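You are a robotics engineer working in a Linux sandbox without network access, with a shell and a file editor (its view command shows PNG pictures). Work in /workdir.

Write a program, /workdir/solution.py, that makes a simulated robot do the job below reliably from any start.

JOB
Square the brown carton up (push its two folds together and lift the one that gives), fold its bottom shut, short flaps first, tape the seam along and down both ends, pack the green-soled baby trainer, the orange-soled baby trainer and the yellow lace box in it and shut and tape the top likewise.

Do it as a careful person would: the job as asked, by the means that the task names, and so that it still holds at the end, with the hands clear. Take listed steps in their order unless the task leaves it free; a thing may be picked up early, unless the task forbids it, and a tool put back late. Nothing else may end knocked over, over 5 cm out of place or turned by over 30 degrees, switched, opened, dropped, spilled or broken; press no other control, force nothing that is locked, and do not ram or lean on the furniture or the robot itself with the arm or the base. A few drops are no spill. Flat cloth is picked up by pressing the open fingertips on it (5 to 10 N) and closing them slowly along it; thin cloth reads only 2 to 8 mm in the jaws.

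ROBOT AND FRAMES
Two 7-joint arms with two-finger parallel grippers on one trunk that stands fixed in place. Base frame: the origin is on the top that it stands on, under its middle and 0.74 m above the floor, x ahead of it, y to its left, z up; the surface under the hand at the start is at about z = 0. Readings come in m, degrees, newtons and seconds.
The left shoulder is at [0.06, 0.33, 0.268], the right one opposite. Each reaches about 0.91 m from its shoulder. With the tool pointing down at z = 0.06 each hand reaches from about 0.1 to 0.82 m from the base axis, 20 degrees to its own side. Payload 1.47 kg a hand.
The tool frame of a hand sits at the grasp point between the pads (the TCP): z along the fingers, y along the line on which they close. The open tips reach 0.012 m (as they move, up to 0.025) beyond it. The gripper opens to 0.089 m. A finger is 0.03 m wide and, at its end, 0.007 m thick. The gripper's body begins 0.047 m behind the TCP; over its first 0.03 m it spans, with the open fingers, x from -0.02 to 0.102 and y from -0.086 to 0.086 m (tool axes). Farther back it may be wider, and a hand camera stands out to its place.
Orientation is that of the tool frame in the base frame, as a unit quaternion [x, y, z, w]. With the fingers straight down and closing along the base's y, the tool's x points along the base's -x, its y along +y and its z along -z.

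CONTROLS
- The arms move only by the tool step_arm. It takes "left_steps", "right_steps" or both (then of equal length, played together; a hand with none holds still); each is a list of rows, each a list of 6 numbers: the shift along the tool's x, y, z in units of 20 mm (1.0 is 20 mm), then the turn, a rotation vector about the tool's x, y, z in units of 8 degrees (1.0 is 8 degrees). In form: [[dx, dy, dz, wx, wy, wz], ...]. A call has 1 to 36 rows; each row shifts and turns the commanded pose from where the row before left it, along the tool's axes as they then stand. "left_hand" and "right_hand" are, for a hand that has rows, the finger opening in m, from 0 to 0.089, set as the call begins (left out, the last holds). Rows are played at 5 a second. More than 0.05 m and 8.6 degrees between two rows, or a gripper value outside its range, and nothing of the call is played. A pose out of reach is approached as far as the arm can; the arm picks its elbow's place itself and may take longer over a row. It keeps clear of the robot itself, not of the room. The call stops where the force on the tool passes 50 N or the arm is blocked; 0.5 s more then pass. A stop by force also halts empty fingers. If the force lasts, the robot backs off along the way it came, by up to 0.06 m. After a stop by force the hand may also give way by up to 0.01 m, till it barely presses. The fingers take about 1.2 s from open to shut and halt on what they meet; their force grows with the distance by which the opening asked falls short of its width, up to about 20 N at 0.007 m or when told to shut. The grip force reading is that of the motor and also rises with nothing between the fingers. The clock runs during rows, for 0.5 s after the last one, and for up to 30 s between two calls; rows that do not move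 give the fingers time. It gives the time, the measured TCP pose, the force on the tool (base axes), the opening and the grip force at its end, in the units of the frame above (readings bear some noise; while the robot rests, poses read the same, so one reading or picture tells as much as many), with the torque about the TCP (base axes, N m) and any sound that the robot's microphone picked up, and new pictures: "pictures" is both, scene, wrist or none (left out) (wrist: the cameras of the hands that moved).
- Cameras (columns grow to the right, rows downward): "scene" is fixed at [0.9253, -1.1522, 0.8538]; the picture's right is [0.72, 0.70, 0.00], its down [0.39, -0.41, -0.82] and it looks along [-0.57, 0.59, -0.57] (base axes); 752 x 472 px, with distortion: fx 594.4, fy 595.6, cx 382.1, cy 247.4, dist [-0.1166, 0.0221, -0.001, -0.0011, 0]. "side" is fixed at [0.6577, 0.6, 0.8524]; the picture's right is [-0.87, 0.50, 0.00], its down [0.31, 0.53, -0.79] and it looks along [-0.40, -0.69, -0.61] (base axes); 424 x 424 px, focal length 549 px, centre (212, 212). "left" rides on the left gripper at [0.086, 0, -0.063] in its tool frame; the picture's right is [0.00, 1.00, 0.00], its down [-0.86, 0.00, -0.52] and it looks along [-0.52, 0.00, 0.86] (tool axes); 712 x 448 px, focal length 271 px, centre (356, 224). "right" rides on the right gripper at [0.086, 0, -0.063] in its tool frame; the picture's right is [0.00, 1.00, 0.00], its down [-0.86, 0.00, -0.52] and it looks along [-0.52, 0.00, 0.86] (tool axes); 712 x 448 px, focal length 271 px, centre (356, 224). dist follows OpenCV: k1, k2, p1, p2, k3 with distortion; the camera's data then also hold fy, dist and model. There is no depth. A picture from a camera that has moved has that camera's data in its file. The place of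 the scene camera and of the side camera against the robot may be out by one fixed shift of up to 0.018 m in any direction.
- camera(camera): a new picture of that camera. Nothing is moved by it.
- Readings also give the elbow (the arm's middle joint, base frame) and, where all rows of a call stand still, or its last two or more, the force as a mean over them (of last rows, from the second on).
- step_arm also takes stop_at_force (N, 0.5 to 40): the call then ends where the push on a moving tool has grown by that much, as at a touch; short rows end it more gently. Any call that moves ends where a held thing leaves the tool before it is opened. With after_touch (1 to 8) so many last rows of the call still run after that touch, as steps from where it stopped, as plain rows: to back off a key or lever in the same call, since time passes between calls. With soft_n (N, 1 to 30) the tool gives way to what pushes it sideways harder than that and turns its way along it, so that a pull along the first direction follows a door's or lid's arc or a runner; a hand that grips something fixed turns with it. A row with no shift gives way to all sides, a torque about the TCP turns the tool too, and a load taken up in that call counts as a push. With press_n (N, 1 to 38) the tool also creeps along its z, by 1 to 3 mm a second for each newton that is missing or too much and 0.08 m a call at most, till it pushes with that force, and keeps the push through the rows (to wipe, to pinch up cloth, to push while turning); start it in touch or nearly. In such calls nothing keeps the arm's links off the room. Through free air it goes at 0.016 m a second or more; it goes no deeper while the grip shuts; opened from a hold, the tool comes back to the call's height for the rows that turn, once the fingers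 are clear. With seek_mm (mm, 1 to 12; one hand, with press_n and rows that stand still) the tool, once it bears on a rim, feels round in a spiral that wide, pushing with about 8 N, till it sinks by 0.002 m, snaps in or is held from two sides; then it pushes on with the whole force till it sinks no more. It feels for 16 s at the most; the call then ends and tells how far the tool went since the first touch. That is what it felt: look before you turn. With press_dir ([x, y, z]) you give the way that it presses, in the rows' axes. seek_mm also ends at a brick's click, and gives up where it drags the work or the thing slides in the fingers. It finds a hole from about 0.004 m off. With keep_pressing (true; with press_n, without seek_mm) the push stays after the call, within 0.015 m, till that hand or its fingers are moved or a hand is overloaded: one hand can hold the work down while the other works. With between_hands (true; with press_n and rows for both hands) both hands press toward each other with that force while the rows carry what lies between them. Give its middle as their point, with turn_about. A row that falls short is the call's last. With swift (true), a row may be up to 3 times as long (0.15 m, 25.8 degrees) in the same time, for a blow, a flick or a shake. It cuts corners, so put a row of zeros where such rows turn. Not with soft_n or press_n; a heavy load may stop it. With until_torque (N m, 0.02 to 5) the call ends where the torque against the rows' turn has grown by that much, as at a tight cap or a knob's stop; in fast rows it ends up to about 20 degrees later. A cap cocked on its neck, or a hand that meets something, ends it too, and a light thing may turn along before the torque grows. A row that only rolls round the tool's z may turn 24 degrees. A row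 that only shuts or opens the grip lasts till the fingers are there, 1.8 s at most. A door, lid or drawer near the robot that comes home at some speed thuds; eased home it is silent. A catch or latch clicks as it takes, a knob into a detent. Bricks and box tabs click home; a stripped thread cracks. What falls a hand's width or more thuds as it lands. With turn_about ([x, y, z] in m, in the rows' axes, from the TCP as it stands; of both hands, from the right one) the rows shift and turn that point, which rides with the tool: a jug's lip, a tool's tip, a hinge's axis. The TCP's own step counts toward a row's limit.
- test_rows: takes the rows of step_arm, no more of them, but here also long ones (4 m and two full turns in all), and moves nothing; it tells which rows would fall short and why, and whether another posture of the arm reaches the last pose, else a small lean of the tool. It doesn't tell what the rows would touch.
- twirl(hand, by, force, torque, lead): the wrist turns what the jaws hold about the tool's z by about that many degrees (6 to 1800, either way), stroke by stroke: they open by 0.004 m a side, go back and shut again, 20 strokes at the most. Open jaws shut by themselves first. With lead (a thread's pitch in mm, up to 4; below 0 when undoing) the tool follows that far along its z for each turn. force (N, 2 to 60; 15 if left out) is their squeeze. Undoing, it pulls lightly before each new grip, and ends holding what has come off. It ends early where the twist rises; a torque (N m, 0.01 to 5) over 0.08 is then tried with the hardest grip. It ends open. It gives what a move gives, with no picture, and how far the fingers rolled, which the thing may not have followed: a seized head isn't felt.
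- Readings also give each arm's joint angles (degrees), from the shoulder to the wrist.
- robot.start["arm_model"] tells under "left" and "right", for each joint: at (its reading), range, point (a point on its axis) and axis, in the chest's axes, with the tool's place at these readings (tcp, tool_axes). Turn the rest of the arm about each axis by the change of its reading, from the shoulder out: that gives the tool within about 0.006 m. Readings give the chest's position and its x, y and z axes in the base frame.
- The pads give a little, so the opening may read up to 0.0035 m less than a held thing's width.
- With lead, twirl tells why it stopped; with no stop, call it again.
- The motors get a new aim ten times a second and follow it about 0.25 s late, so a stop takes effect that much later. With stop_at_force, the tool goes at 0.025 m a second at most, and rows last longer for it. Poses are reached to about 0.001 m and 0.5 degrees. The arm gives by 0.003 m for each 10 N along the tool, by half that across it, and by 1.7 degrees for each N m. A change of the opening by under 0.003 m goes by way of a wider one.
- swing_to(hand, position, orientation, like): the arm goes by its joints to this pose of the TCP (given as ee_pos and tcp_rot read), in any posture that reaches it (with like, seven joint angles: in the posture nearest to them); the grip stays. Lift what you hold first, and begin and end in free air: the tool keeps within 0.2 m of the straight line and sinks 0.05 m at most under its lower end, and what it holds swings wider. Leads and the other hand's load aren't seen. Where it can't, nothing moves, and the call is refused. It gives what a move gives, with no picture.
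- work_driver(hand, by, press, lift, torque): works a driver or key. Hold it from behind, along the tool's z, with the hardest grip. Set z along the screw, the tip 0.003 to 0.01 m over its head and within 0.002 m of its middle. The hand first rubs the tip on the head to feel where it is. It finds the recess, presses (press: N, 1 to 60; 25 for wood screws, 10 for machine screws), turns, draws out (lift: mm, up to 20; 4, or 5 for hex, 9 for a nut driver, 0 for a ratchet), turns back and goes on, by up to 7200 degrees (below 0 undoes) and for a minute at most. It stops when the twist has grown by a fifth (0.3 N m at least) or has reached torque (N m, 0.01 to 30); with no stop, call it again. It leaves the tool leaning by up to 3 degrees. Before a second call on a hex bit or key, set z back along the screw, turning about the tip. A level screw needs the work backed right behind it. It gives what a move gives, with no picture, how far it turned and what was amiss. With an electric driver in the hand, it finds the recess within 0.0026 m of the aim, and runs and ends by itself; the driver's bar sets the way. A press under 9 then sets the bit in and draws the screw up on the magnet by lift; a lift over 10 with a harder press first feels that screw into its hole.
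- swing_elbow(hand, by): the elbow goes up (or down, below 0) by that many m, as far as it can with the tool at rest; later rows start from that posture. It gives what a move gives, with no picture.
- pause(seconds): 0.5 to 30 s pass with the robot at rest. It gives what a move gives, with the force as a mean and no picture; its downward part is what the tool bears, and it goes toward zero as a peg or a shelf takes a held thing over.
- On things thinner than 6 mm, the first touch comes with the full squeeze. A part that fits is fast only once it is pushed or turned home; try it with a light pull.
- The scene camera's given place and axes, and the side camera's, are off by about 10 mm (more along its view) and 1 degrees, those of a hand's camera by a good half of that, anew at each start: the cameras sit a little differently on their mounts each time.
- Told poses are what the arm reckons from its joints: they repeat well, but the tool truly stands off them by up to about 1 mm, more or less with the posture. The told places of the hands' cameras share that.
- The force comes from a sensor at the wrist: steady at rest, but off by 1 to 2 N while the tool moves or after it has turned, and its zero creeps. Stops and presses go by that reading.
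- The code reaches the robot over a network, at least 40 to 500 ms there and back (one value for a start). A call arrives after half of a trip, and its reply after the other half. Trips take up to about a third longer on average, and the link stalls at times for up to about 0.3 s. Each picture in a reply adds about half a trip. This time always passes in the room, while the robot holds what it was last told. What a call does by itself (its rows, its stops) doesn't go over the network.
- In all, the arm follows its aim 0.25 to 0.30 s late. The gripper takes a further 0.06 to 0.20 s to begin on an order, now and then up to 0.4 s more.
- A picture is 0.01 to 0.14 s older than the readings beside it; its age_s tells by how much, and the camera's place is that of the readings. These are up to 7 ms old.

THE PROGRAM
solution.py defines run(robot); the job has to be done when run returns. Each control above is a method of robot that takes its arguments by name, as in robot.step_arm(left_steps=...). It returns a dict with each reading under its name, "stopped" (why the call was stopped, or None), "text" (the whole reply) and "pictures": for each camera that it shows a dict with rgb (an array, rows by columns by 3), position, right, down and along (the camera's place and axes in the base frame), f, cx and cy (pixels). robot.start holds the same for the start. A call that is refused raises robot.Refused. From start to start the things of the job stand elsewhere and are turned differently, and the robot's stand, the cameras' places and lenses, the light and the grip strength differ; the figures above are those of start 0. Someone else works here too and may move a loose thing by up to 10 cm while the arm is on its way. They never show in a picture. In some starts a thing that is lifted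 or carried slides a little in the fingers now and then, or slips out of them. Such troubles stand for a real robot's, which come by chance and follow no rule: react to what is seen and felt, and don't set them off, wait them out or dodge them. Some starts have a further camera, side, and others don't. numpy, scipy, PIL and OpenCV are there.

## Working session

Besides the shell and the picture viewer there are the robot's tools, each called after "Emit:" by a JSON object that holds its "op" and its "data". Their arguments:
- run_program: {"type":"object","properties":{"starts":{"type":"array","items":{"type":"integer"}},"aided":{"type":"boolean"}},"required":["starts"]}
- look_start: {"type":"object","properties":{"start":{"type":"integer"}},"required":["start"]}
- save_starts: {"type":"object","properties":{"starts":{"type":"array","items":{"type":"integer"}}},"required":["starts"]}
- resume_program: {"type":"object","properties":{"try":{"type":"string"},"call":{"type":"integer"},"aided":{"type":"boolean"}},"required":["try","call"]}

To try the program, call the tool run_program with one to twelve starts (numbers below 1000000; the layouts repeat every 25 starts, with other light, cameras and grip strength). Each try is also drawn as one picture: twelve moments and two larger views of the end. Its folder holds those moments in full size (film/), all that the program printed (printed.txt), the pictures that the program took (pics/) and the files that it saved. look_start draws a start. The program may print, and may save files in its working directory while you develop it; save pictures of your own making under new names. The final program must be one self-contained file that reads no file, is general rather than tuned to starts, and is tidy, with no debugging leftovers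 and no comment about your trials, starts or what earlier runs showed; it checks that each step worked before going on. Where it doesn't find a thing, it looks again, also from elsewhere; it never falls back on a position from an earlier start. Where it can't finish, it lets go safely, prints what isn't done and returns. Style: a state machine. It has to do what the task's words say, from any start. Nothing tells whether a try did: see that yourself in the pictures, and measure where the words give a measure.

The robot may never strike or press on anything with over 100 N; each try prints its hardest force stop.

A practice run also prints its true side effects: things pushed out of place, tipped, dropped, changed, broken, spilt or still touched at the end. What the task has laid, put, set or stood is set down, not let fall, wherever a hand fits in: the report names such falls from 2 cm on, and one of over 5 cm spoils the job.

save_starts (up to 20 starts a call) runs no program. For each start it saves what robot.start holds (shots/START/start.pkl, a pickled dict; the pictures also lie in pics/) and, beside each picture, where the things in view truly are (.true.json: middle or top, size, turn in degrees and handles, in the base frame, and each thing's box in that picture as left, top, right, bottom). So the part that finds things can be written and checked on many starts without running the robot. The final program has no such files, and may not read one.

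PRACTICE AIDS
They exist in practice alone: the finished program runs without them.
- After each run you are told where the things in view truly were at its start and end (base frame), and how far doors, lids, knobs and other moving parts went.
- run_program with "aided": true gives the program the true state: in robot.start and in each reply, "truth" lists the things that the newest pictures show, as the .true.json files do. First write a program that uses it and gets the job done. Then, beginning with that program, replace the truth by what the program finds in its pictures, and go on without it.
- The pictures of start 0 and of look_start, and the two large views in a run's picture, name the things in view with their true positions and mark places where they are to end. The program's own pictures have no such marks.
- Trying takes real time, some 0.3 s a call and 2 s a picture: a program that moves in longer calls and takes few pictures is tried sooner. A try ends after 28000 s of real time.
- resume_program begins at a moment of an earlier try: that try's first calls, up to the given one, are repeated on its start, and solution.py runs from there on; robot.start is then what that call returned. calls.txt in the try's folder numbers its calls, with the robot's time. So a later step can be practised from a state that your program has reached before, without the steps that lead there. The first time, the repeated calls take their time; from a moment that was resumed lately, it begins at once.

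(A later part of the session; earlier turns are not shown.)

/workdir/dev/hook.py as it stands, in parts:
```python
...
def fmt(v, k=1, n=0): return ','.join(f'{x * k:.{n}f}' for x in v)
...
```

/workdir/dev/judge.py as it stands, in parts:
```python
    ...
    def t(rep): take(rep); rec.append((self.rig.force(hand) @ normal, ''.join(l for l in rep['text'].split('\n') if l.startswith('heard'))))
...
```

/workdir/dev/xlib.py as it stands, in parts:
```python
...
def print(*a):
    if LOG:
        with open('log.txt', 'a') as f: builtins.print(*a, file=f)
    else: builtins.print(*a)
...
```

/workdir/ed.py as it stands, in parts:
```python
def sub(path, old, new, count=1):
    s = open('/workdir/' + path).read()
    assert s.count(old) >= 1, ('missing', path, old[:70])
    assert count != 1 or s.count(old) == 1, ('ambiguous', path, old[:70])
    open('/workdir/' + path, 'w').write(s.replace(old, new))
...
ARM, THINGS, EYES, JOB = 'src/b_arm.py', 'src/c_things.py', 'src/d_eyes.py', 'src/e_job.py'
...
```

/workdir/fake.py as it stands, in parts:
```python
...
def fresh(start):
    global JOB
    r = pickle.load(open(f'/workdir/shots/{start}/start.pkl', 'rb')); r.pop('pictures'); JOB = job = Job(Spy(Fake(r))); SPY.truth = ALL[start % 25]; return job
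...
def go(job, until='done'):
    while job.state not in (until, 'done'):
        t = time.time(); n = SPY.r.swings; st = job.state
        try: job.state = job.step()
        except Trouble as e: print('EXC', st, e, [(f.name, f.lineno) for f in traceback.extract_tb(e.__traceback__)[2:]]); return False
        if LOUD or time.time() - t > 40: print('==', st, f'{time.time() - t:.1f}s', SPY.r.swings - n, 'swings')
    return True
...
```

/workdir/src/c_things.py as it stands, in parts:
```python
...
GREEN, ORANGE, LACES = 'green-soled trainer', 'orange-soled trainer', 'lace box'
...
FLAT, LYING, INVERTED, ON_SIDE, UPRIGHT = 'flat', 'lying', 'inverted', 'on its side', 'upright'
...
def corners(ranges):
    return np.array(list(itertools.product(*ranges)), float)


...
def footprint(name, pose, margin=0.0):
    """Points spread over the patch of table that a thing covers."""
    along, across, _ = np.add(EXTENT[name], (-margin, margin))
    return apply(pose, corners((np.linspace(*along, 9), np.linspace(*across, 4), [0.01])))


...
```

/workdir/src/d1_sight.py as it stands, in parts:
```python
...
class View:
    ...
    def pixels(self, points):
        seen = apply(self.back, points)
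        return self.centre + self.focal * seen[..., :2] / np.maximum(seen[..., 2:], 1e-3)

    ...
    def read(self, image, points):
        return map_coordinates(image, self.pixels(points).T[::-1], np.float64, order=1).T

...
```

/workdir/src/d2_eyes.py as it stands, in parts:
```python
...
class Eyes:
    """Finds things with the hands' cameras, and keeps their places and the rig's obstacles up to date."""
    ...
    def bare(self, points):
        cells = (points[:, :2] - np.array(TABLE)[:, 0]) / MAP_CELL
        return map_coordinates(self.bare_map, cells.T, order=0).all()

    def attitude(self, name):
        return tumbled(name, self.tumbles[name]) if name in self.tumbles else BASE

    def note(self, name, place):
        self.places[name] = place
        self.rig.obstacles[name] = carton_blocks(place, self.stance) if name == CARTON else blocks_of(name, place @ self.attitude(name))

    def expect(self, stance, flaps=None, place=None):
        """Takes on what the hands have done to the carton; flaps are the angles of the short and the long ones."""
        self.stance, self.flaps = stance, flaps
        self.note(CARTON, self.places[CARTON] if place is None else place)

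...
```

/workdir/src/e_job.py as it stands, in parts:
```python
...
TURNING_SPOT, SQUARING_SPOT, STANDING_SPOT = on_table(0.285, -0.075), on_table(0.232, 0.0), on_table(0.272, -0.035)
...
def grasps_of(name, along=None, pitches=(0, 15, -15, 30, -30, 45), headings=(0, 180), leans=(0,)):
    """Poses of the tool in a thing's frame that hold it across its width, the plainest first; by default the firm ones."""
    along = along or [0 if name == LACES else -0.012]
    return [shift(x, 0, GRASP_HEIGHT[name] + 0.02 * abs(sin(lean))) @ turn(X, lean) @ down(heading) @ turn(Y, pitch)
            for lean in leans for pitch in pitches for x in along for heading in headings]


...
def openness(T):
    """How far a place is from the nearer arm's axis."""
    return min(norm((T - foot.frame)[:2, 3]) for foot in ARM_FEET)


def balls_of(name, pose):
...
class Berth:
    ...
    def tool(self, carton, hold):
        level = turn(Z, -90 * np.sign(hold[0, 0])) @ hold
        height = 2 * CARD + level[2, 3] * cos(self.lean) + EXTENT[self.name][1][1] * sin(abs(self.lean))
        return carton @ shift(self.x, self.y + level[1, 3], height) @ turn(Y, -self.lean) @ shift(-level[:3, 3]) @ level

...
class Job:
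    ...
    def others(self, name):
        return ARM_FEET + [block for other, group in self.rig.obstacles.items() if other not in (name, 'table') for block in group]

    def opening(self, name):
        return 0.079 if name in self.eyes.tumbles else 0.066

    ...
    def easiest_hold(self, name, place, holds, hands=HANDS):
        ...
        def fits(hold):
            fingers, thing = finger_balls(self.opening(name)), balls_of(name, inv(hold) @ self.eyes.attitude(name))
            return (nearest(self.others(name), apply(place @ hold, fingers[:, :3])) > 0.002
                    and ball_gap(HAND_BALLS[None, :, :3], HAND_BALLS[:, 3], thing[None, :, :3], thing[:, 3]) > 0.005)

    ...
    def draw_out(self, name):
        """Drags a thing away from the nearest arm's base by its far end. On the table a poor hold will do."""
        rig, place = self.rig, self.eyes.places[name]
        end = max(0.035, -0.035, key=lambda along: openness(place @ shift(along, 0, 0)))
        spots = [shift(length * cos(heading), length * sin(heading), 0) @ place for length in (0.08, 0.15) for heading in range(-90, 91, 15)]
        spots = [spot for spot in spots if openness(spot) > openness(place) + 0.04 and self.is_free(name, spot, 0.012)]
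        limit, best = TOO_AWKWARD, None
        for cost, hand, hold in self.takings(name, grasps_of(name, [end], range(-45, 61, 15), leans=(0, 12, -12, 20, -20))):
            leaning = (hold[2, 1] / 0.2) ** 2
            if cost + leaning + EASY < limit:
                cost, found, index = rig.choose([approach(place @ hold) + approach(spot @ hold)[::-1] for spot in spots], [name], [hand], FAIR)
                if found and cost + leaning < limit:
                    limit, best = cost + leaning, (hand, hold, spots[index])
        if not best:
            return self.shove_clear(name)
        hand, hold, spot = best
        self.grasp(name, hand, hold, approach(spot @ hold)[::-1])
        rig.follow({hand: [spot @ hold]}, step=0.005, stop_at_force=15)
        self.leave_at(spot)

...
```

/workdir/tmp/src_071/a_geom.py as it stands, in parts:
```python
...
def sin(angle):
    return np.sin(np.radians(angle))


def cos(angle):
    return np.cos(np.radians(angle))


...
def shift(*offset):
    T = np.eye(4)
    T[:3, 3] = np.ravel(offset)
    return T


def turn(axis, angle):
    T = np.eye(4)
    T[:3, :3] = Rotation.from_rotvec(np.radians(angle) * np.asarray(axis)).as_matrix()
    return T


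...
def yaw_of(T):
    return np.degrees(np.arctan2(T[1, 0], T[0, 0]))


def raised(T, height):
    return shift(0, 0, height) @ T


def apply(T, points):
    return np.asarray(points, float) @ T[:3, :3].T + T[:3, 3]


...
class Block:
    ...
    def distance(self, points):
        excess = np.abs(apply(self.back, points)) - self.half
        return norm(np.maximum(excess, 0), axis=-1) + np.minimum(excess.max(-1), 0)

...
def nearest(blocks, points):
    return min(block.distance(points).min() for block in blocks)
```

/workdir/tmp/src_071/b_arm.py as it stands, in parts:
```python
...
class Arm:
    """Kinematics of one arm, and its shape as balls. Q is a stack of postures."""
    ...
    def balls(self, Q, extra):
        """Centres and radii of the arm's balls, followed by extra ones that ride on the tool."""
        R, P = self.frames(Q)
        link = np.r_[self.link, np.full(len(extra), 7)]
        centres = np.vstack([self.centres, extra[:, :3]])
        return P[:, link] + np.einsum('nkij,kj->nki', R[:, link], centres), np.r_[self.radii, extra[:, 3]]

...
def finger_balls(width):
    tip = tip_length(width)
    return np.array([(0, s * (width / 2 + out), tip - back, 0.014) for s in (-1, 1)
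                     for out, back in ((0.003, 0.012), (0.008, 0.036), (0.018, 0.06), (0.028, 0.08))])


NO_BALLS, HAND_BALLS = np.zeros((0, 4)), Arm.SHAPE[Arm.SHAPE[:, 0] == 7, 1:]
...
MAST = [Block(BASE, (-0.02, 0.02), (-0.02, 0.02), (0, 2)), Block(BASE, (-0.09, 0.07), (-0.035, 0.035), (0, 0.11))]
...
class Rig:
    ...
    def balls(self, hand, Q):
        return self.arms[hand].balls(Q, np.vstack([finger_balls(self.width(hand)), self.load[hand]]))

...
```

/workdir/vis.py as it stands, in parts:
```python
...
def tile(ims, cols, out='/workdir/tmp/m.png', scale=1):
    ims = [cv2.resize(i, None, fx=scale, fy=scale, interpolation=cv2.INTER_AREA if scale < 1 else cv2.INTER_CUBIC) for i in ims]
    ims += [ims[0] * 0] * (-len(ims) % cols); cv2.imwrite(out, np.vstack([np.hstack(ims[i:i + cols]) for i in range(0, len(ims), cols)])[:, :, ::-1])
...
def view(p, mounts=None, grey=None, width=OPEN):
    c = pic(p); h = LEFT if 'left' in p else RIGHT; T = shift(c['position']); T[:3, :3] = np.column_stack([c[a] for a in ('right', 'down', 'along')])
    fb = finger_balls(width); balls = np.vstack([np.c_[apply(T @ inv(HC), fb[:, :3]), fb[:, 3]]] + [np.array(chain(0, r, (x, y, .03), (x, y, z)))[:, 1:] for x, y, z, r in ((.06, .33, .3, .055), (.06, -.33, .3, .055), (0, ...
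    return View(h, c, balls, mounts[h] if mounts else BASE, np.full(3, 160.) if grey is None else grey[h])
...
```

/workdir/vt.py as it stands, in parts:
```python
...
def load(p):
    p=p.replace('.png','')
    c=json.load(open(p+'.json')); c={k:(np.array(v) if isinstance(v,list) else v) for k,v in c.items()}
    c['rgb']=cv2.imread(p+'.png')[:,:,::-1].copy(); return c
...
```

Emit:
{"op": "run_program", "data": {"starts": [16,9], "aided": true}}

```text
start 16: the program ran to its end; ended at 62 s after 74 calls; force stops 0; side effects: none; picture: runs/072_start16/film.png
truly, at the start (base frame, m): brown carton middle [0.126, -0.095, 0.002], turned -90.0 degrees; green-soled baby trainer middle [0.206, 0.308, 0.029], turned 2.0 degrees; brown carton inside top [0.086, -0.095, 0.079], turned -90.0 degrees; orange-soled baby trainer middle [0.206, 0.11, 0.029], turned -86.0 degrees; yellow lace box middle [-0.001, 0.17, 0.013], turned 175.0 degrees; notebook middle [0.501, 0.295, 0.007], turned -10.0 degrees; leaflet middle [0.485, -0.17, 0.133], turned -90.0 degrees; brown carton left top flap middle [0.206, -0.06, 0.008], turned to 0.0 degrees (shut 90.0, open 0.0); brown carton front top flap middle [0.21, -0.095, 0.002], turned to 0.0 degrees (shut 90.0, open 0.0); brown carton back top flap middle [0.21, -0.245, 0.011], turned to 0.0 degrees (shut 90.0, open 0.0); brown carton left wall middle [0.126, -0.06, 0.008], turned to 2.0 degrees (shut 90.0, open 0.0); brown carton back wall middle [0.126, -0.245, 0.011], turned to 178.0 degrees (shut 90.0, open 0.0)
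truly, at the end (base frame, m): brown carton middle [0.126, -0.095, 0.002], turned -90.0 degrees; green-soled baby trainer middle [0.206, 0.308, 0.029], turned 2.0 degrees; brown carton inside top [0.086, -0.095, 0.079], turned -90.0 degrees; orange-soled baby trainer middle [0.206, 0.11, 0.029], turned -86.0 degrees; yellow lace box middle [-0.001, 0.17, 0.013], turned 175.0 degrees; brown carton left wall middle [0.126, -0.06, 0.008], turned to 2.0 degrees (shut 90.0, open 0.0); brown carton left top flap middle [0.206, -0.06, 0.008], turned to 0.0 degrees (shut 90.0, open 0.0); brown carton left bottom flap middle [0.046, -0.06, 0.008], turned to 0.0 degrees (shut 90.0, open 0.0); brown carton front top flap middle [0.21, -0.095, 0.002], turned to 0.0 degrees (shut 90.0, open 0.0); brown carton front bottom flap middle [0.042, -0.095, 0.002], turned to 0.0 degrees (shut 90.0, open 0.0)
truly, parts that move: brown carton left top flap turns from 90 (shut) to 0 (open) degrees: 0 at the start, 0 to 0 on the way, 0 at the end; brown carton front top flap turns from 90 (shut) to 0 (open) degrees: 0 at the start, 0 to 0 on the way, 0 at the end; brown carton back top flap turns from 90 (shut) to 0 (open) degrees: 0 at the start, 0 to 0 on the way, 0 at the end; brown carton left wall turns from 90 (shut) to 0 (open) degrees: 2 at the start, 2 to 2 on the way, 2 at the end; brown carton back wall turns from 90 (shut) to 0 (open) degrees: 178 at the start, 178 to 178 on the way, 178 at the end; brown carton left bottom flap turns from 90 (shut) to 0 (open) degrees: 0 at the start, 0 to 0 on the way, 0 at the end; brown carton front bottom flap turns from 90 (shut) to 0 (open) degrees: 0 at the start, 0 to 0 on the way, 0 at the end

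start 9: the program ran to its end; ended at 55 s after 75 calls; force stops 0; side effects: none; picture: runs/072_start9/film.png
truly, at the start (base frame, m): brown carton middle [0.239, -0.058, 0.002], turned -88.0 degrees; green-soled baby trainer middle [0.224, 0.294, 0.029], turned -66.0 degrees; brown carton inside top [0.199, -0.059, 0.079], turned -88.0 degrees; orange-soled baby trainer middle [0.247, 0.154, 0.029], turned 67.0 degrees; yellow lace box middle [0.06, 0.138, 0.013], turned -124.0 degrees; leaflet middle [0.474, -0.144, 0.133], turned -93.0 degrees; notebook middle [0.501, 0.295, 0.007], turned -10.0 degrees; brown carton back top flap middle [0.327, -0.206, 0.011], turned to 0.0 degrees (shut 90.0, open 0.0); brown carton front top flap middle [0.322, -0.056, 0.002], turned to 0.0 degrees (shut 90.0, open 0.0); brown carton left top flap middle [0.318, -0.021, 0.008], turned to 0.0 degrees (shut 90.0, open 0.0); brown carton right top flap middle [0.324, -0.241, 0.004], turned to -0.0 degrees (shut 90.0, open 0.0); brown carton back wall middle [0.243, -0.208, 0.011], turned to 178.0 degrees (shut 90.0, open 0.0); brown carton left wall middle [0.238, -0.023, 0.008], turned to 2.0 degrees (shut 90.0, open 0.0); brown carton right wall middle [0.244, -0.243, 0.004], turned to 2.0 degrees (shut 90.0, open 0.0); brown carton back bottom flap middle [0.159, -0.21, 0.011], turned to 0.0 degrees (shut 90.0, open 0.0); brown carton front bottom flap middle [0.155, -0.061, 0.002], turned to 0.0 degrees (shut 90.0, open 0.0)
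truly, at the end (base frame, m): green-soled baby trainer middle [0.224, 0.294, 0.029], turned -66.0 degrees; brown carton inside top [0.199, -0.059, 0.079], turned -88.0 degrees; orange-soled baby trainer middle [0.247, 0.154, 0.029], turned 67.0 degrees; yellow lace box middle [0.06, 0.138, 0.013], turned -124.0 degrees; brown carton left bottom flap middle [0.158, -0.025, 0.008], turned to 0.0 degrees (shut 90.0, open 0.0); brown carton left wall middle [0.238, -0.023, 0.008], turned to 2.0 degrees (shut 90.0, open 0.0); brown carton front bottom flap middle [0.155, -0.061, 0.002], turned to 0.0 degrees (shut 90.0, open 0.0); brown carton left top flap middle [0.318, -0.021, 0.008], turned to 0.0 degrees (shut 90.0, open 0.0); brown carton front top flap middle [0.322, -0.056, 0.002], turned to 0.0 degrees (shut 90.0, open 0.0); brown carton back bottom flap middle [0.159, -0.21, 0.011], turned to 0.0 degrees (shut 90.0, open 0.0)
truly, parts that move: brown carton back top flap turns from 90 (shut) to 0 (open) degrees: 0 at the start, 0 to 0 on the way, 0 at the end; brown carton front top flap turns from 90 (shut) to 0 (open) degrees: 0 at the start, 0 to 0 on the way, 0 at the end; brown carton left top flap turns from 90 (shut) to 0 (open) degrees: 0 at the start, 0 to 0 on the way, 0 at the end; brown carton right top flap turns from 90 (shut) to 0 (open) degrees: -0 at the start, -0 to -0 on the way, -0 at the end; brown carton back wall turns from 90 (shut) to 0 (open) degrees: 178 at the start, 178 to 178 on the way, 178 at the end; brown carton left wall turns from 90 (shut) to 0 (open) degrees: 2 at the start, 2 to 2 on the way, 2 at the end; brown carton right wall turns from 90 (shut) to 0 (open) degrees: 2 at the start, 2 to 2 on the way, 2 at the end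; brown carton back bottom flap turns from 90 (shut) to 0 (open) degrees: 0 at the start, 0 to 0 on the way, 0 at the end
```

```bash
cd /workdir && cat > tmp/ma.py <<'EOF'
from vis import *
D=[d for s in (16,9) for d in pickle.load(open(f'runs/072_start{s}/mast.pkl','rb'))]
B=np.vstack([HAND_BALLS,finger_balls(.066)])
ok,bad=[],[]
for path,m,q in D:
    if not m: ok.append(path[-1]); continue
    if 'body' not in m[1]: continue
    ok.append(path[m[0]-2]); bad.append(path[m[0]])
def cl(T,M=MAST):
    d=np.array([b.distance(apply(T,B[:,:3]))-B[:,3] for b in M]); i,j=np.unravel_index(d.argmin(),d.shape); return round(d.min()*1000),int(i),int(j)
print(len(D),len(bad),collections.Counter(m and m[1] for _,m,_ in D))
print('bad',' '.join('%d/%d/%d'%c for c in sorted(map(cl,bad))))
print('ok',' '.join('%d/%d/%d'%c for c in sorted(map(cl,ok))[:50]))
EOF
python3 - < tmp/ma.py
```

```text
108 0 Counter({None: 108})
bad 
ok -13/1/7 -11/1/5 -11/1/7 -9/1/5 -8/1/11 -6/1/7 -6/1/14 -5/1/5 -4/1/4 -4/1/10 -4/1/10 -4/1/14 -3/1/11 -2/1/4 -1/1/5 -1/1/8 1/1/5 2/1/14 3/1/7 3/1/11 4/1/4 4/1/5 4/1/7 5/1/4 5/1/4 5/1/7 6/1/5 6/1/7 6/1/11 7/1/5 8/1/2 8/1/7 8/1/7 9/1/4 9/1/11 9/1/14 11/1/5 11/1/5 11/1/5 11/1/11 11/1/11 12/1/14 13/1/11 13/1/14 15/1/10 15/1/11 16/1/4 16/1/5 16/1/5 16/1/7
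```

```bash
cd /workdir && cut -c1-200 runs/072_start16/log.txt | head -12; tail -3 runs/072_start16/calls.txt | cut -c1-300; grep -h "TEST" runs/06[56]*/log.txt runs/071*/log.txt | sed -E 's/.*TEST ([a-z]+) hand.*: (the [^;]*|[a-z ]+);.*/\1 \2/' | cut -c1-80 | sort | uniq -c
```

```text
72 61.2 s test_rows
73 61.6 s test_rows
74 62.0 s test_rows
      1 left the arm would meet the robot's body
     21 right the arm would meet the robot's bodycut: runs/072_start16/log.txt: No such file or directory
```

```bash
cd /workdir && python3 - <<'EOF'
from vis import *
B=np.vstack([HAND_BALLS,finger_balls(.066)])
arm=Arm(-1); q=np.array([-10,52,89,118,-40,70,-85.]); T=arm.tool(q); print(T.round(3))
print((apply(raised(T,.032),B[:,:3])*1000).round().astype(int).tolist())
c,r=arm.balls(q,finger_balls(.066)); print([ (round(1000*(b.distance(c[0])-r).min()), (b.distance(c[0])-r).argmin()-len(arm.link)) for b in MAST])
EOF
grep -B1 -h "TEST" runs/06[56]*/log.txt runs/071*/log.txt | cut -c1-150 | grep -v "^--" | awk 'NR<=8'; sed -n 1,60p dev/hook.py | grep -n -i "test" 
```

```text
[[-0.965 -0.036 -0.26   0.214]
 [-0.037  0.999 -0.001  0.102]
 [ 0.26   0.008 -0.966  0.15 ]
 [ 0.     0.     0.     1.   ]]
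[[245, 87, 293], [244, 117, 293], [235, 80, 254], [233, 124, 255], [276, 104, 264], [148, 99, 274], [182, 100, 292], [214, 66, 175], [220, 61, 198], [227, 51, 221], [232, 41, 240], [211, 138, 175], [217, 143, 198], [223, 153, 222], [228, 163, 241]]
[(131, np.int64(-2)), (137, np.int64(0))]
    plan grasp 4.8 mut 103 | r -10,52,89,118,-40,70,-85 o/r 111,12 lim 47
  142 TEST right hand would fall short: row 6 (row 6: the arm would meet the robot's body; short by 0.033 m and 0.0 degrees; no clear posture reaches 
    plan grasp 10.9 mut 62 | r 28,54,65,81,147,-75,90 o/r 82,12 lim 20
  146 TEST right hand would fall short: row 6 (row 6: the arm would meet the robot's body; short by 0.031 m and 0.0 degrees; no clear posture reaches 
    plan grasp 12.6 mut 103 | r 0,102,114,113,-77,111,-65 o/r 111,12 lim 9
  150 TEST right hand would fall short: row 6 (row 6: the arm would meet the robot's body; short by 0.033 m and 0.0 degrees; no clear posture reaches 
  153 sw r 236,-422,649 F 0,-1,-2 w66 |  off -107,-62,33,85,-7,108,-87 got -71,-39,44,82,-35,121,-59 from -61,-22,67,86,-28,96,-68
  159 TEST right hand would fall short: row 6 (row 6: the arm would meet the robot's body; short by 0.031 m and 0.0 degrees; no clear posture reaches 
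31:            if name == 'test_rows' and 'short' in rep['text']: log(f'  {s.n} TEST', rep['text'][:300])
```

```bash
cd /workdir && python3 - <<'EOF'
from vis import *
fs=sorted(glob.glob('runs/071_start16/pics/*t.png')); ims=[]
for f in fs[-10:]:
    v=view(f); u=v.pixels(np.array([0,0,.08]))
    if 60<u[0]<650 and 30<u[1]<420:
        im=v.rgb.copy()
        for p in v.pixels(corners(((-.09,.07),(-.035,.035),(.11,)))): cv2.circle(im,tuple(int(k) for k in p),2,(255,0,0),-1)
        ims.append(cv2.getRectSubPix(im,(240,200),(float(u[0]),float(u[1]))))
tile(ims[:3],3,scale=1.6); print(len(ims))
EOF
```

```text
5
```

View /workdir/tmp/m.png

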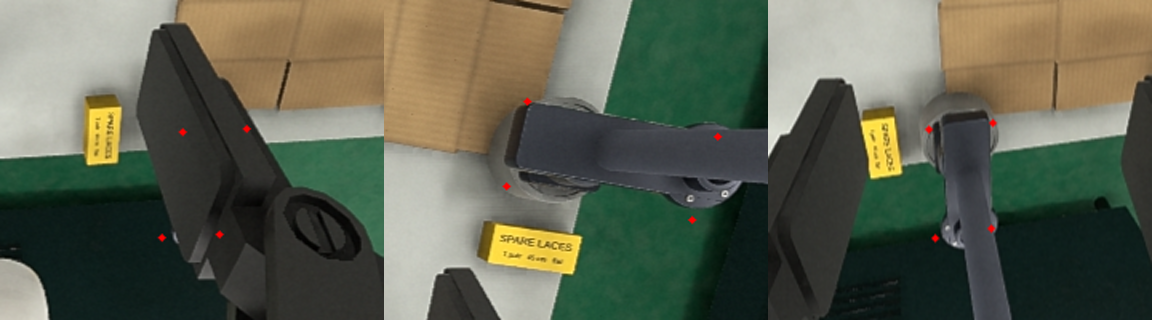

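```bash
cd /workdir && python3 - <<'EOF'
from ed import *
sub(JOB,"""            fingers, thing = finger_balls(self.opening(name)), balls_of(name, inv(hold) @ self.eyes.attitude(name))
            return (nearest(self.others(name), apply(place @ hold, fingers[:, :3])) > 0.002
                    and""","""            fingers = apply(place @ hold, finger_balls(self.opening(name))[:, :3])
            knuckles, thing = fingers[3::4], balls_of(name, inv(hold) @ self.eyes.attitude(name))
            return (nearest(self.others(name), fingers) > 0.002 and nearest(self.others(name), knuckles) > 0.011
                    and""")
sub(JOB,'''        """Drags a thing away from the nearest arm's base by its far end. On the table a poor hold will do."""
        rig, place = self.rig, self.eyes.places[name]
        end = max(0.035, -0.035, key=lambda along: openness(place @ shift(along, 0, 0)))
        spots = [shift(length * cos(heading), length * sin(heading), 0) @ place for length in (0.08, 0.15) for heading in range(-90, 91, 15)]
''','''        """Drags a thing away from the nearest arm's base by one end. On the table a poor hold will do."""
        rig, place = self.rig, self.eyes.places[name]
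        spots = [shift(length * cos(heading), length * sin(heading), 0) @ place
                 for length in (0.08, 0.15, 0.22) for heading in range(-90, 91, 15)]
''')
sub(JOB,"grasps_of(name, [end], range(-45, 61, 15)","grasps_of(name, (0.035, -0.035), range(-45, 61, 15)")
EOF
cat fake.py | cut -c1-220 | head -60; cat tmp/all.py
```

```text
# offline kinematic run: from fake import *; job = recall('041','tape') or fresh(start)
import glob, json, pickle, sys, time, os
for f in sorted(glob.glob('/workdir/src/*.py')) + ['/workdir/dev/hook.py', '/workdir/dev/judge.py']: exec(compile(open(f).read(), f, 'exec'))
print = builtins.print
def log(*a):
    if LOUD or str(a[0]).startswith(('    plan', 'EXC')): print(*a)
SEEN = set()
def once(k, t):
    if k not in SEEN: SEEN.add(k); print(t)
USUAL = dict(square_up=13, fold_long_flaps=13, hold_flaps=1, pin_short_flaps=9.5, fold_last_flap=10, tip_over=7.5)
_tell = tell
def tell(rig, ways, touching, c, tr, tag=''):
    if c > USUAL.get(tag, 4 if tag else 0): _tell(rig, ways, touching, c, tr, tag)
LOUD = False; VERBOSE = 0; Job.step = _step
def truths(s):
    o = {}
    for f in glob.glob(f'/workdir/shots/{s}/pics/*.true.json'):
        for t in json.load(open(f))['things']: o[t['name']] = t
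    return o
class Fake:
    class Refused(Exception): pass
    def __init__(s, reply):
        s.start = dict(reply); s.rep = dict(reply); s.arms = {h: Arm(SIDE[h]) for h in HANDS}; s.cmd = {h: s.arms[h].tool(reply[h + '_joint angles']) for h in HANDS}; s.rep.pop('truth', None); s.swings = 0
    def set(s, h, q):
        T = s.arms[h].tool(q); s.rep.update({h + '_joint angles': q, h + '_ee_pos': T[:3, 3], h + '_tcp_rot': Rotation.from_matrix(T[:3, :3]).as_quat(), 'stopped': None, 'text': ''})
    def test_rows(s, **a): return dict(text='')
    def camera(s, **a): return dict(s.rep)
    def swing_to(s, hand, like, **a): s.set(hand, np.array(like)); s.cmd[hand] = s.arms[hand].tool(like); s.swings += 1; return dict(s.rep)
    def step_arm(s, **a):
        Qs = {}
        for h in HANDS:
            if h + '_steps' not in a: continue
            path = []
            for r in a[h + '_steps']: s.cmd[h] = s.cmd[h] @ shift(np.array(r[:3]) * .02) @ turn(r[3:], 8); path.append(s.cmd[h])
            Q, miss = s.arms[h].follow(np.array(s.rep[h + '_joint angles'], float), path); Qs[h] = Q[0]; s.set(h, Q[0, -1])
            if h + '_hand' in a:
                names = [f.name for f in traceback.extract_stack()]
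                s.rep[h + '_width'] = a[h + '_hand'] or (0.022 if 'take_gun' in names and 'grasp' not in names else 0.042 if 'grasp' in names else 0)
        for h, Q in Qs.items():
            o, r = (d.min() for d in JOB.rig.clearance(h, Q, [CARTON, GUN, *GOODS] + [LEAFLET] * ('leaflet' in JOB.state))); m = ball_gap(*JOB.rig.balls(h, Q), *JOB.rig.balls(OTHER[h], Qs.get(OTHER[h], np.array(s.rep[OTH
            if o < .042 or r < .006 or m < .018 or lim < 7:
                f = [f for f in traceback.extract_stack() if 'e_job' in f.filename or 'eyes' in f.filename][-1]; once((f.name, h), f'   !! {f.name}:{f.lineno} {h[0]} own {o*1e3:.0f} room {r*1e3:.0f} mut {m*1e3:.0f} lim {
        if 'touch' in [f.name for f in traceback.extract_stack()]: s.rep['stopped'] = 'as was asked'
        return dict(s.rep)
def force(self, hand):
    f = traceback.extract_stack()[-2]
    return np.zeros(3) if f.line.startswith(('slack =', 'unloaded')) else np.array([0, (35 if f.name == 'square_up' else 9) * SIDE[hand], 30])
Rig.force = force
def roll_on(self, way, normal, *a): self.rig.sounds.append('snap'); self.rig.follow({RIGHT: [shift(normal * .012) @ way[0], *way, shift(normal * .012) @ way[-1]]}); return 12
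Job.roll_on = roll_on
def told(name):
    f = getattr(Job, name)
    def g(s, *a):
        if name == 'grasp': print(a[0][0] + a[1][0].upper() + f"p{np.degrees(np.arcsin(a[2][2, 0])):.0f}" + f"l{np.degrees(np.arcsin(a[2][2, 1])):.0f}DRAG" * (len(a) > 3 and len(a[3]) > 0), end='')
        else: print(f">{fmt(a[0][:2, 3], 100)},{yaw_of(a[0]):.0f}", end=' ')
        return f(s, *a)
    setattr(Job, name, g)
told('grasp'); told('leave_at')
def recall(run, state, k=0):
    global JOB
exec(open('fake.py').read())
P=int(os.environ['P']); UNTIL=os.environ.get('UNTIL','square_up'); S=eval(os.environ.get('S','[s for s in range(25) if s not in (0,17)]'))
for s in S[P::2]:
    t=time.time(); job=fresh(s); print('#',s,end=' ',flush=True); ok=go(job,UNTIL)
    if ok and UNTIL=='square_up':
        job.eyes.expect(UPRIGHT,(0,0),STANDING_SPOT); job.state='pack'; ok=go(job,'fold_short_flaps')
    print('ok' if ok else 'FAIL',f'{time.time()-t:.0f}s {SPY.r.swings}',flush=True,end=' ')
```

```bash
cd /workdir && sed -n '61,$p' fake.py | cut -c1-250 | head -32
```

```text
    m = pickle.load(open(sorted(glob.glob(f'/workdir/runs/{run}*/mem_*_{state}.pkl'))[k], 'rb')); fake = Fake(m['reply'])
    JOB = job = Job(Spy(fake)); vars(job).update(m['job']); vars(job.eyes).update(m['eyes']); vars(job.rig).update(m['rig']); SPY.truth = m['truth']; fake.cmd = dict(job.rig.aim)
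    job.eyes.tumbles = {n: Tumble(*t) for n, t in getattr(job.eyes, 'tumbles', {}).items()}
    job.rig.obstacles.update({n: [Block(f, *np.c_[-h, h]) for f, h in g] for n, g in m['obstacles'].items()})
    return job
def fresh(start):
    global JOB
    r = pickle.load(open(f'/workdir/shots/{start}/start.pkl', 'rb')); r.pop('pictures'); JOB = job = Job(Spy(Fake(r))); SPY.truth = ALL[start % 25]; return job
ALL = pickle.load(open('/workdir/tmp/all_truth.pkl', 'rb')) if os.path.exists('/workdir/tmp/all_truth.pkl') else None
class NoView:
    def __init__(s, hand): s.hand = hand
    def adjust(s, *a): pass
Eyes.view = lambda s, hand: NoView(hand); Eyes.survey = _survey; Eyes.seam_taped = lambda s: s.carton() is not None; Eyes.confirm = lambda s, *a, **k: (s.expect(*a, **k), s.carton()); Eyes.find_anywhere = _any; Eyes.in_carton = lambda s, n: s.rig.rea
def find(s, name, *a): s.note(name, s.places[name] if name in s.places else true_place(name)); return True
Eyes.find = find
match_features = table_grey = lambda *a: None; calibrate = lambda *a: dict.fromkeys(HANDS, BASE)
def find_leaflet(*a): T = JOB.eyes.places.get(LEAFLET, true_place(LEAFLET)); return T
def share_of(views, colour, P):
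    t = SPY.truth['notebook']; N = on_table(*t['centre'][:2], t['yaw']); B = t['centre'][0] < 0; W = apply(inv(on_table(*t['centre'][:2], 180 * B)), P)
    return 1. * ((Block(N, (-.078, .078), (-.105, .105), (-1, 1)).distance(P) > 0.005) & ((W[..., 1] < 0.125) | (P[..., 1] < .38) & (not B)) & (W[..., 0] > -.58) & (norm(W[..., :2] - (0, -.93), axis=-1) > .05))
def go(job, until='done'):
    while job.state not in (until, 'done'):
        t = time.time(); n = SPY.r.swings; st = job.state
        try: job.state = job.step()
        except Trouble as e: print('EXC', st, e, [(f.name, f.lineno) for f in traceback.extract_tb(e.__traceback__)[2:]]); return False
        if LOUD or time.time() - t > 40: print('==', st, f'{time.time() - t:.1f}s', SPY.r.swings - n, 'swings')
    return True
def show(rig, ways, touching=(CARTON,), tag=''):
    c, tr = _plan(rig, ways, touching); tell(rig, ways, touching, c, tr, tag); return tr

_route = Rig.route
def route(s, h, g, a=0):
```

```bash
cd /workdir && cat > tmp/mv.py <<'EOF'
exec(open('fake.py').read())
P=int(os.environ['P']); K=eval(os.environ.get('K','range(46)')); A=[s for s in range(25) if s not in (0,17)]
for k in list(K)[P::2]:
    rng=np.random.default_rng(k); s=A[k%23]; who=[LACES,LACES,ORANGE,GREEN][rng.integers(4)]; moved=[]
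    def still(e,name,hand):
        if name!=who or moved: return True
        for _ in range(200):
            a=rng.uniform(0,360); d=rng.uniform(.05,.1); T=shift(d*cos(a),d*sin(a),0)@e.places[name]@turn(Z,rng.uniform(-20,20))
            if nearest(JOB.others(name),footprint(name,T))>.005 and T[0,3]>-.03 and e.bare(T[None,:3,3]): break
        moved.append(T); e.note(name,T); print(f'MOVED {fmt(T[:2,3],1000)},{yaw_of(T):.0f}',end=' '); return False
    Eyes.lies_still=still
    t=time.time(); job=fresh(s); print('#',k,s,end=' ',flush=True); ok=go(job,'square_up')
    if not ok and moved:
        job.state='back_off'; job.failures['x']=0; ok=go(job,'square_up')
    if ok:
        job.eyes.expect(UPRIGHT,(0,0),STANDING_SPOT); job.state='pack'; ok=go(job,'fold_short_flaps')
    print('ok' if ok else 'FAIL',f'{time.time()-t:.0f}s',flush=True)
EOF
cat par; (T=3000 ./par tmp/mv.py > tmp/mv.out 2>&1 &) ; ./mk judge t
```

```text
#!/bin/bash
cd /workdir; export OMP_NUM_THREADS=1 OPENBLAS_NUM_THREADS=1; for p in 0 1; do cat "$@" | P=$p timeout ${T:-550} python3 -u - > tmp/o$p 2>&1 & done; wait; cat tmp/o0 tmp/o1
```

Emit:
{"op": "run_program", "data": {"starts": [25,42,40,29,31,33,35,36,38,39,43,44], "aided": true}}

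```text
start 25: the program ran to its end; ended at 2850 s after 1521 calls; force stops 0; side effects: none; picture: runs/073_start25/film.png
truly, at the start (base frame, m): brown carton middle [0.218, -0.283, 0.002], turned 102.0 degrees; green-soled baby trainer middle [-0.01, -0.635, 0.029], turned 52.0 degrees; brown carton inside top [0.256, -0.275, 0.079], turned 102.0 degrees; orange-soled baby trainer middle [0.208, -0.503, 0.029], turned -66.0 degrees; yellow lace box middle [0.25, -0.601, 0.013], turned -8.0 degrees; brown carton back bottom flap middle [0.268, -0.119, 0.011], turned to 0.0 degrees (shut 90.0, open 0.0); brown carton right bottom flap middle [0.256, -0.086, 0.004], turned to -0.0 degrees (shut 90.0, open 0.0); brown carton front bottom flap middle [0.3, -0.266, 0.002], turned to 0.0 degrees (shut 90.0, open 0.0); brown carton back wall middle [0.186, -0.137, 0.011], turned to 178.0 degrees (shut 90.0, open 0.0); brown carton left bottom flap middle [0.303, -0.301, 0.008], turned to 0.0 degrees (shut 90.0, open 0.0); notebook middle [-0.201, -0.695, 0.007], turned 170.0 degrees; brown carton left wall middle [0.225, -0.318, 0.008], turned to 2.0 degrees (shut 90.0, open 0.0); brown carton back top flap middle [0.104, -0.155, 0.011], turned to 0.0 degrees (shut 90.0, open 0.0)
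truly, at the end (base frame, m): brown carton middle [0.193, -0.031, 0.122], turned -90.0 degrees; green-soled baby trainer middle [-0.009, -0.686, 0.029], turned -155.0 degrees; brown carton inside top [0.27, -0.031, 0.161], turned -90.0 degrees; orange-soled baby trainer middle [0.267, 0.282, 0.029], turned -87.0 degrees; yellow lace box middle [0.29, 0.37, 0.013], turned -165.0 degrees; brown carton left bottom flap middle [0.268, 0.039, 0.163], turned to 90.0 degrees (shut 90.0, open 0.0); brown carton right bottom flap middle [0.272, -0.108, 0.163], turned to 90.0 degrees (shut 90.0, open 0.0); brown carton front bottom flap middle [0.231, -0.031, 0.167], turned to 90.3 degrees (shut 90.0, open 0.0); brown carton back bottom flap middle [0.309, -0.037, 0.167], turned to 90.3 degrees (shut 90.0, open 0.0); brown carton left wall middle [0.27, 0.078, 0.122], turned to 87.4 degrees (shut 90.0, open 0.0); brown carton right wall middle [0.27, -0.146, 0.122], turned to 87.4 degrees (shut 90.0, open 0.0); brown carton back wall middle [0.347, -0.037, 0.122], turned to 92.6 degrees (shut 90.0, open 0.0); brown carton left top flap middle [0.27, 0.078, 0.042], turned to 0.0 degrees (shut 90.0, open 0.0); brown carton right top flap middle [0.27, -0.146, 0.042], turned to -0.0 degrees (shut 90.0, open 0.0); brown carton front top flap middle [0.193, -0.031, 0.038], turned to 0.1 degrees (shut 90.0, open 0.0); brown carton back top flap middle [0.346, -0.037, 0.038], turned to 0.7 degrees (shut 90.0, open 0.0)
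truly, parts that move: brown carton back bottom flap turns from 90 (shut) to 0 (open) degrees: 0 at the start, 0 to 90.3 on the way, 90.3 at the end; brown carton right bottom flap turns from 90 (shut) to 0 (open) degrees: -0 at the start, -0 to 151.1 on the way, 90 at the end; brown carton front bottom flap turns from 90 (shut) to 0 (open) degrees: 0 at the start, 0 to 90.3 on the way, 90.3 at the end; brown carton back wall turns from 90 (shut) to 0 (open) degrees: 178 at the start, 45 to 178 on the way, 92.6 at the end; brown carton left bottom flap turns from 90 (shut) to 0 (open) degrees: 0 at the start, 0 to 151.5 on the way, 90 at the end; brown carton left wall turns from 90 (shut) to 0 (open) degrees: 2 at the start, 2 to 135 on the way, 87.4 at the end; brown carton back top flap turns from 90 (shut) to 0 (open) degrees: 0 at the start, 0 to 3.9 on the way, 0.7 at the end; brown carton left top flap turns from 90 (shut) to 0 (open) degrees: 0 at the start, 0 to 0 on the way, 0 at the end
check_seam: the tape does not run along the seam and down both ends
check_seam: the tape does not run along the seam and down both ends
check_seam: the tape does not run along the seam and down both ends
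check_seam: the tape does not run along the seam and down both ends
check_seam: the tape does not run along the seam and down both ends
check_seam: the tape does not run along the seam and down both ends
take_gun: the right hand does not get at the place of the tape gun
take_gun: the right hand does not get at the place of the tape gun
take_gun: the right hand does not get at the place of the tape gun
take_gun: the right hand does not get at the place of the tape gun
take_gun: the right hand does not get at the place of the tape gun
take_gun: the right hand does not get at the place of the tape gun

start 42: the program ran to its end; ended at 2787 s after 1393 calls; force stops 0; side effects: pk gun is still touched; picture: runs/073_start42/film.png
truly, at the start (base frame, m): brown carton middle [0.242, -0.302, 0.002], turned 89.0 degrees; green-soled baby trainer middle [0.102, -0.622, 0.029], turned 142.0 degrees; brown carton inside top [0.281, -0.303, 0.079], turned 89.0 degrees; orange-soled baby trainer middle [0.056, -0.485, 0.029], turned 88.0 degrees; yellow lace box middle [0.289, -0.59, 0.013], turned -23.0 degrees; brown carton back bottom flap middle [0.328, -0.153, 0.011], turned to 0.0 degrees (shut 90.0, open 0.0); brown carton back wall middle [0.244, -0.152, 0.011], turned to 178.0 degrees (shut 90.0, open 0.0); notebook middle [-0.201, -0.695, 0.007], turned 170.0 degrees; brown carton front bottom flap middle [0.325, -0.303, 0.002], turned to 0.0 degrees (shut 90.0, open 0.0); brown carton back top flap middle [0.16, -0.151, 0.011], turned to 0.0 degrees (shut 90.0, open 0.0)
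truly, at the end (base frame, m): brown carton middle [0.188, -0.028, 0.122], turned -87.0 degrees; green-soled baby trainer middle [0.27, 0.338, 0.029], turned 91.0 degrees; brown carton inside top [0.265, -0.024, 0.161], turned -87.0 degrees; orange-soled baby trainer middle [0.271, 0.251, 0.029], turned -91.0 degrees; yellow lace box middle [0.267, -0.676, 0.013], turned 5.0 degrees; brown carton front bottom flap middle [0.227, -0.026, 0.167], turned to 90.2 degrees (shut 90.0, open 0.0); red tape gun middle [0.282, -0.283, 0.282], turned 94.0 degrees; brown carton left bottom flap middle [0.26, 0.047, 0.163], turned to 90.0 degrees (shut 90.0, open 0.0); brown carton right bottom flap middle [0.271, -0.1, 0.163], turned to 90.0 degrees (shut 90.0, open 0.0); brown carton back bottom flap middle [0.304, -0.028, 0.167], turned to 90.3 degrees (shut 90.0, open 0.0); brown carton front top flap middle [0.189, -0.028, 0.038], turned to 0.5 degrees (shut 90.0, open 0.0); brown carton right wall middle [0.272, -0.139, 0.122], turned to 87.4 degrees (shut 90.0, open 0.0); brown carton left wall middle [0.259, 0.085, 0.122], turned to 87.4 degrees (shut 90.0, open 0.0); brown carton back wall middle [0.342, -0.026, 0.122], turned to 92.6 degrees (shut 90.0, open 0.0); brown carton right top flap middle [0.271, -0.139, 0.042], turned to -0.0 degrees (shut 90.0, open 0.0); brown carton left top flap middle [0.259, 0.085, 0.042], turned to 0.0 degrees (shut 90.0, open 0.0)
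truly, parts that move: brown carton back bottom flap turns from 90 (shut) to 0 (open) degrees: 0 at the start, 0 to 90.3 on the way, 90.3 at the end; brown carton back wall turns from 90 (shut) to 0 (open) degrees: 178 at the start, 45 to 178 on the way, 92.6 at the end; brown carton front bottom flap turns from 90 (shut) to 0 (open) degrees: 0 at the start, 0 to 90.3 on the way, 90.2 at the end; brown carton back top flap turns from 90 (shut) to 0 (open) degrees: 0 at the start, -0.2 to 3.8 on the way, 0.7 at the end; brown carton left bottom flap turns from 90 (shut) to 0 (open) degrees: 0 at the start, 0 to 151.8 on the way, 90 at the end; brown carton left wall turns from 90 (shut) to 0 (open) degrees: 2 at the start, 2 to 135 on the way, 87.4 at the end; brown carton left top flap turns from 90 (shut) to 0 (open) degrees: 0 at the start, 0 to 0 on the way, 0 at the end; brown carton front top flap turns from 90 (shut) to 0 (open) degrees: 0 at the start, -2.7 to 1.4 on the way, 0.5 at the end
clear_bench: the green-soled trainer is not where it was
clear_bench: the lace box is not where it was
check_seam: the tape does not run along the seam and down both ends
check_seam: the tape does not run along the seam and down both ends
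check_seam: the tape does not run along the seam and down both ends
check_seam: the tape does not run along the seam and down both ends
check_seam: the tape does not run along the seam and down both ends
check_seam: the tape does not run along the seam and down both ends
check_seam: the tape does not run along the seam and down both ends

start 40: the program ran to its end; ended at 1444 s after 673 calls; force stops 0; side effects: none; picture: runs/073_start40/film.png
truly, at the start (base frame, m): brown carton middle [0.155, -0.128, 0.002], turned -122.0 degrees; green-soled baby trainer middle [0.275, 0.224, 0.029], turned -73.0 degrees; brown carton inside top [0.121, -0.107, 0.079], turned -122.0 degrees; orange-soled baby trainer middle [0.239, 0.074, 0.029], turned 75.0 degrees; yellow lace box middle [0.077, 0.146, 0.013], turned -162.0 degrees; leaflet middle [0.508, -0.22, 0.133], turned -88.0 degrees; notebook middle [0.501, 0.295, 0.007], turned -10.0 degrees; brown carton left top flap middle [0.241, -0.14, 0.008], turned to 0.0 degrees (shut 90.0, open 0.0); brown carton front top flap middle [0.226, -0.172, 0.002], turned to 0.0 degrees (shut 90.0, open 0.0); pen pot middle [0.501, -0.635, 0.049], turned -90.0 degrees; red tape gun middle [0.219, -0.536, 0.029], turned 35.0 degrees; brown carton left wall middle [0.173, -0.098, 0.008], turned to 2.0 degrees (shut 90.0, open 0.0); brown carton back top flap middle [0.147, -0.299, 0.011], turned to 0.0 degrees (shut 90.0, open 0.0); brown carton left bottom flap middle [0.105, -0.056, 0.008], turned to 0.0 degrees (shut 90.0, open 0.0)
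truly, at the end (base frame, m): brown carton middle [0.356, -0.032, 0.047], turned -91.0 degrees; green-soled baby trainer middle [0.286, -0.063, 0.036], turned -180.0 degrees; brown carton inside top [0.279, -0.03, 0.008], turned -91.0 degrees; orange-soled baby trainer middle [0.231, -0.011, 0.035], turned -179.0 degrees; yellow lace box middle [0.335, 0.026, 0.02], turned 89.0 degrees; brown carton right top flap middle [0.276, -0.107, 0.089], turned to 90.0 degrees (shut 90.0, open 0.0); brown carton left top flap middle [0.282, 0.041, 0.089], turned to 90.0 degrees (shut 90.0, open 0.0); brown carton back top flap middle [0.24, -0.035, 0.093], turned to 90.2 degrees (shut 90.0, open 0.0); brown carton front top flap middle [0.318, -0.031, 0.093], turned to 90.3 degrees (shut 90.0, open 0.0); brown carton right wall middle [0.277, -0.145, 0.047], turned to 87.7 degrees (shut 90.0, open 0.0); brown carton left wall middle [0.281, 0.079, 0.047], turned to 87.7 degrees (shut 90.0, open 0.0); brown carton back wall middle [0.202, -0.034, 0.047], turned to 92.3 degrees (shut 90.0, open 0.0); brown carton left bottom flap middle [0.282, 0.041, 0.005], turned to 89.7 degrees (shut 90.0, open 0.0); leaflet middle [0.514, -0.221, 0.133], turned -89.0 degrees; brown carton back bottom flap middle [0.24, -0.035, 0.002], turned to 90.0 degrees (shut 90.0, open 0.0); brown carton front bottom flap middle [0.318, -0.031, 0.002], turned to 90.0 degrees (shut 90.0, open 0.0)
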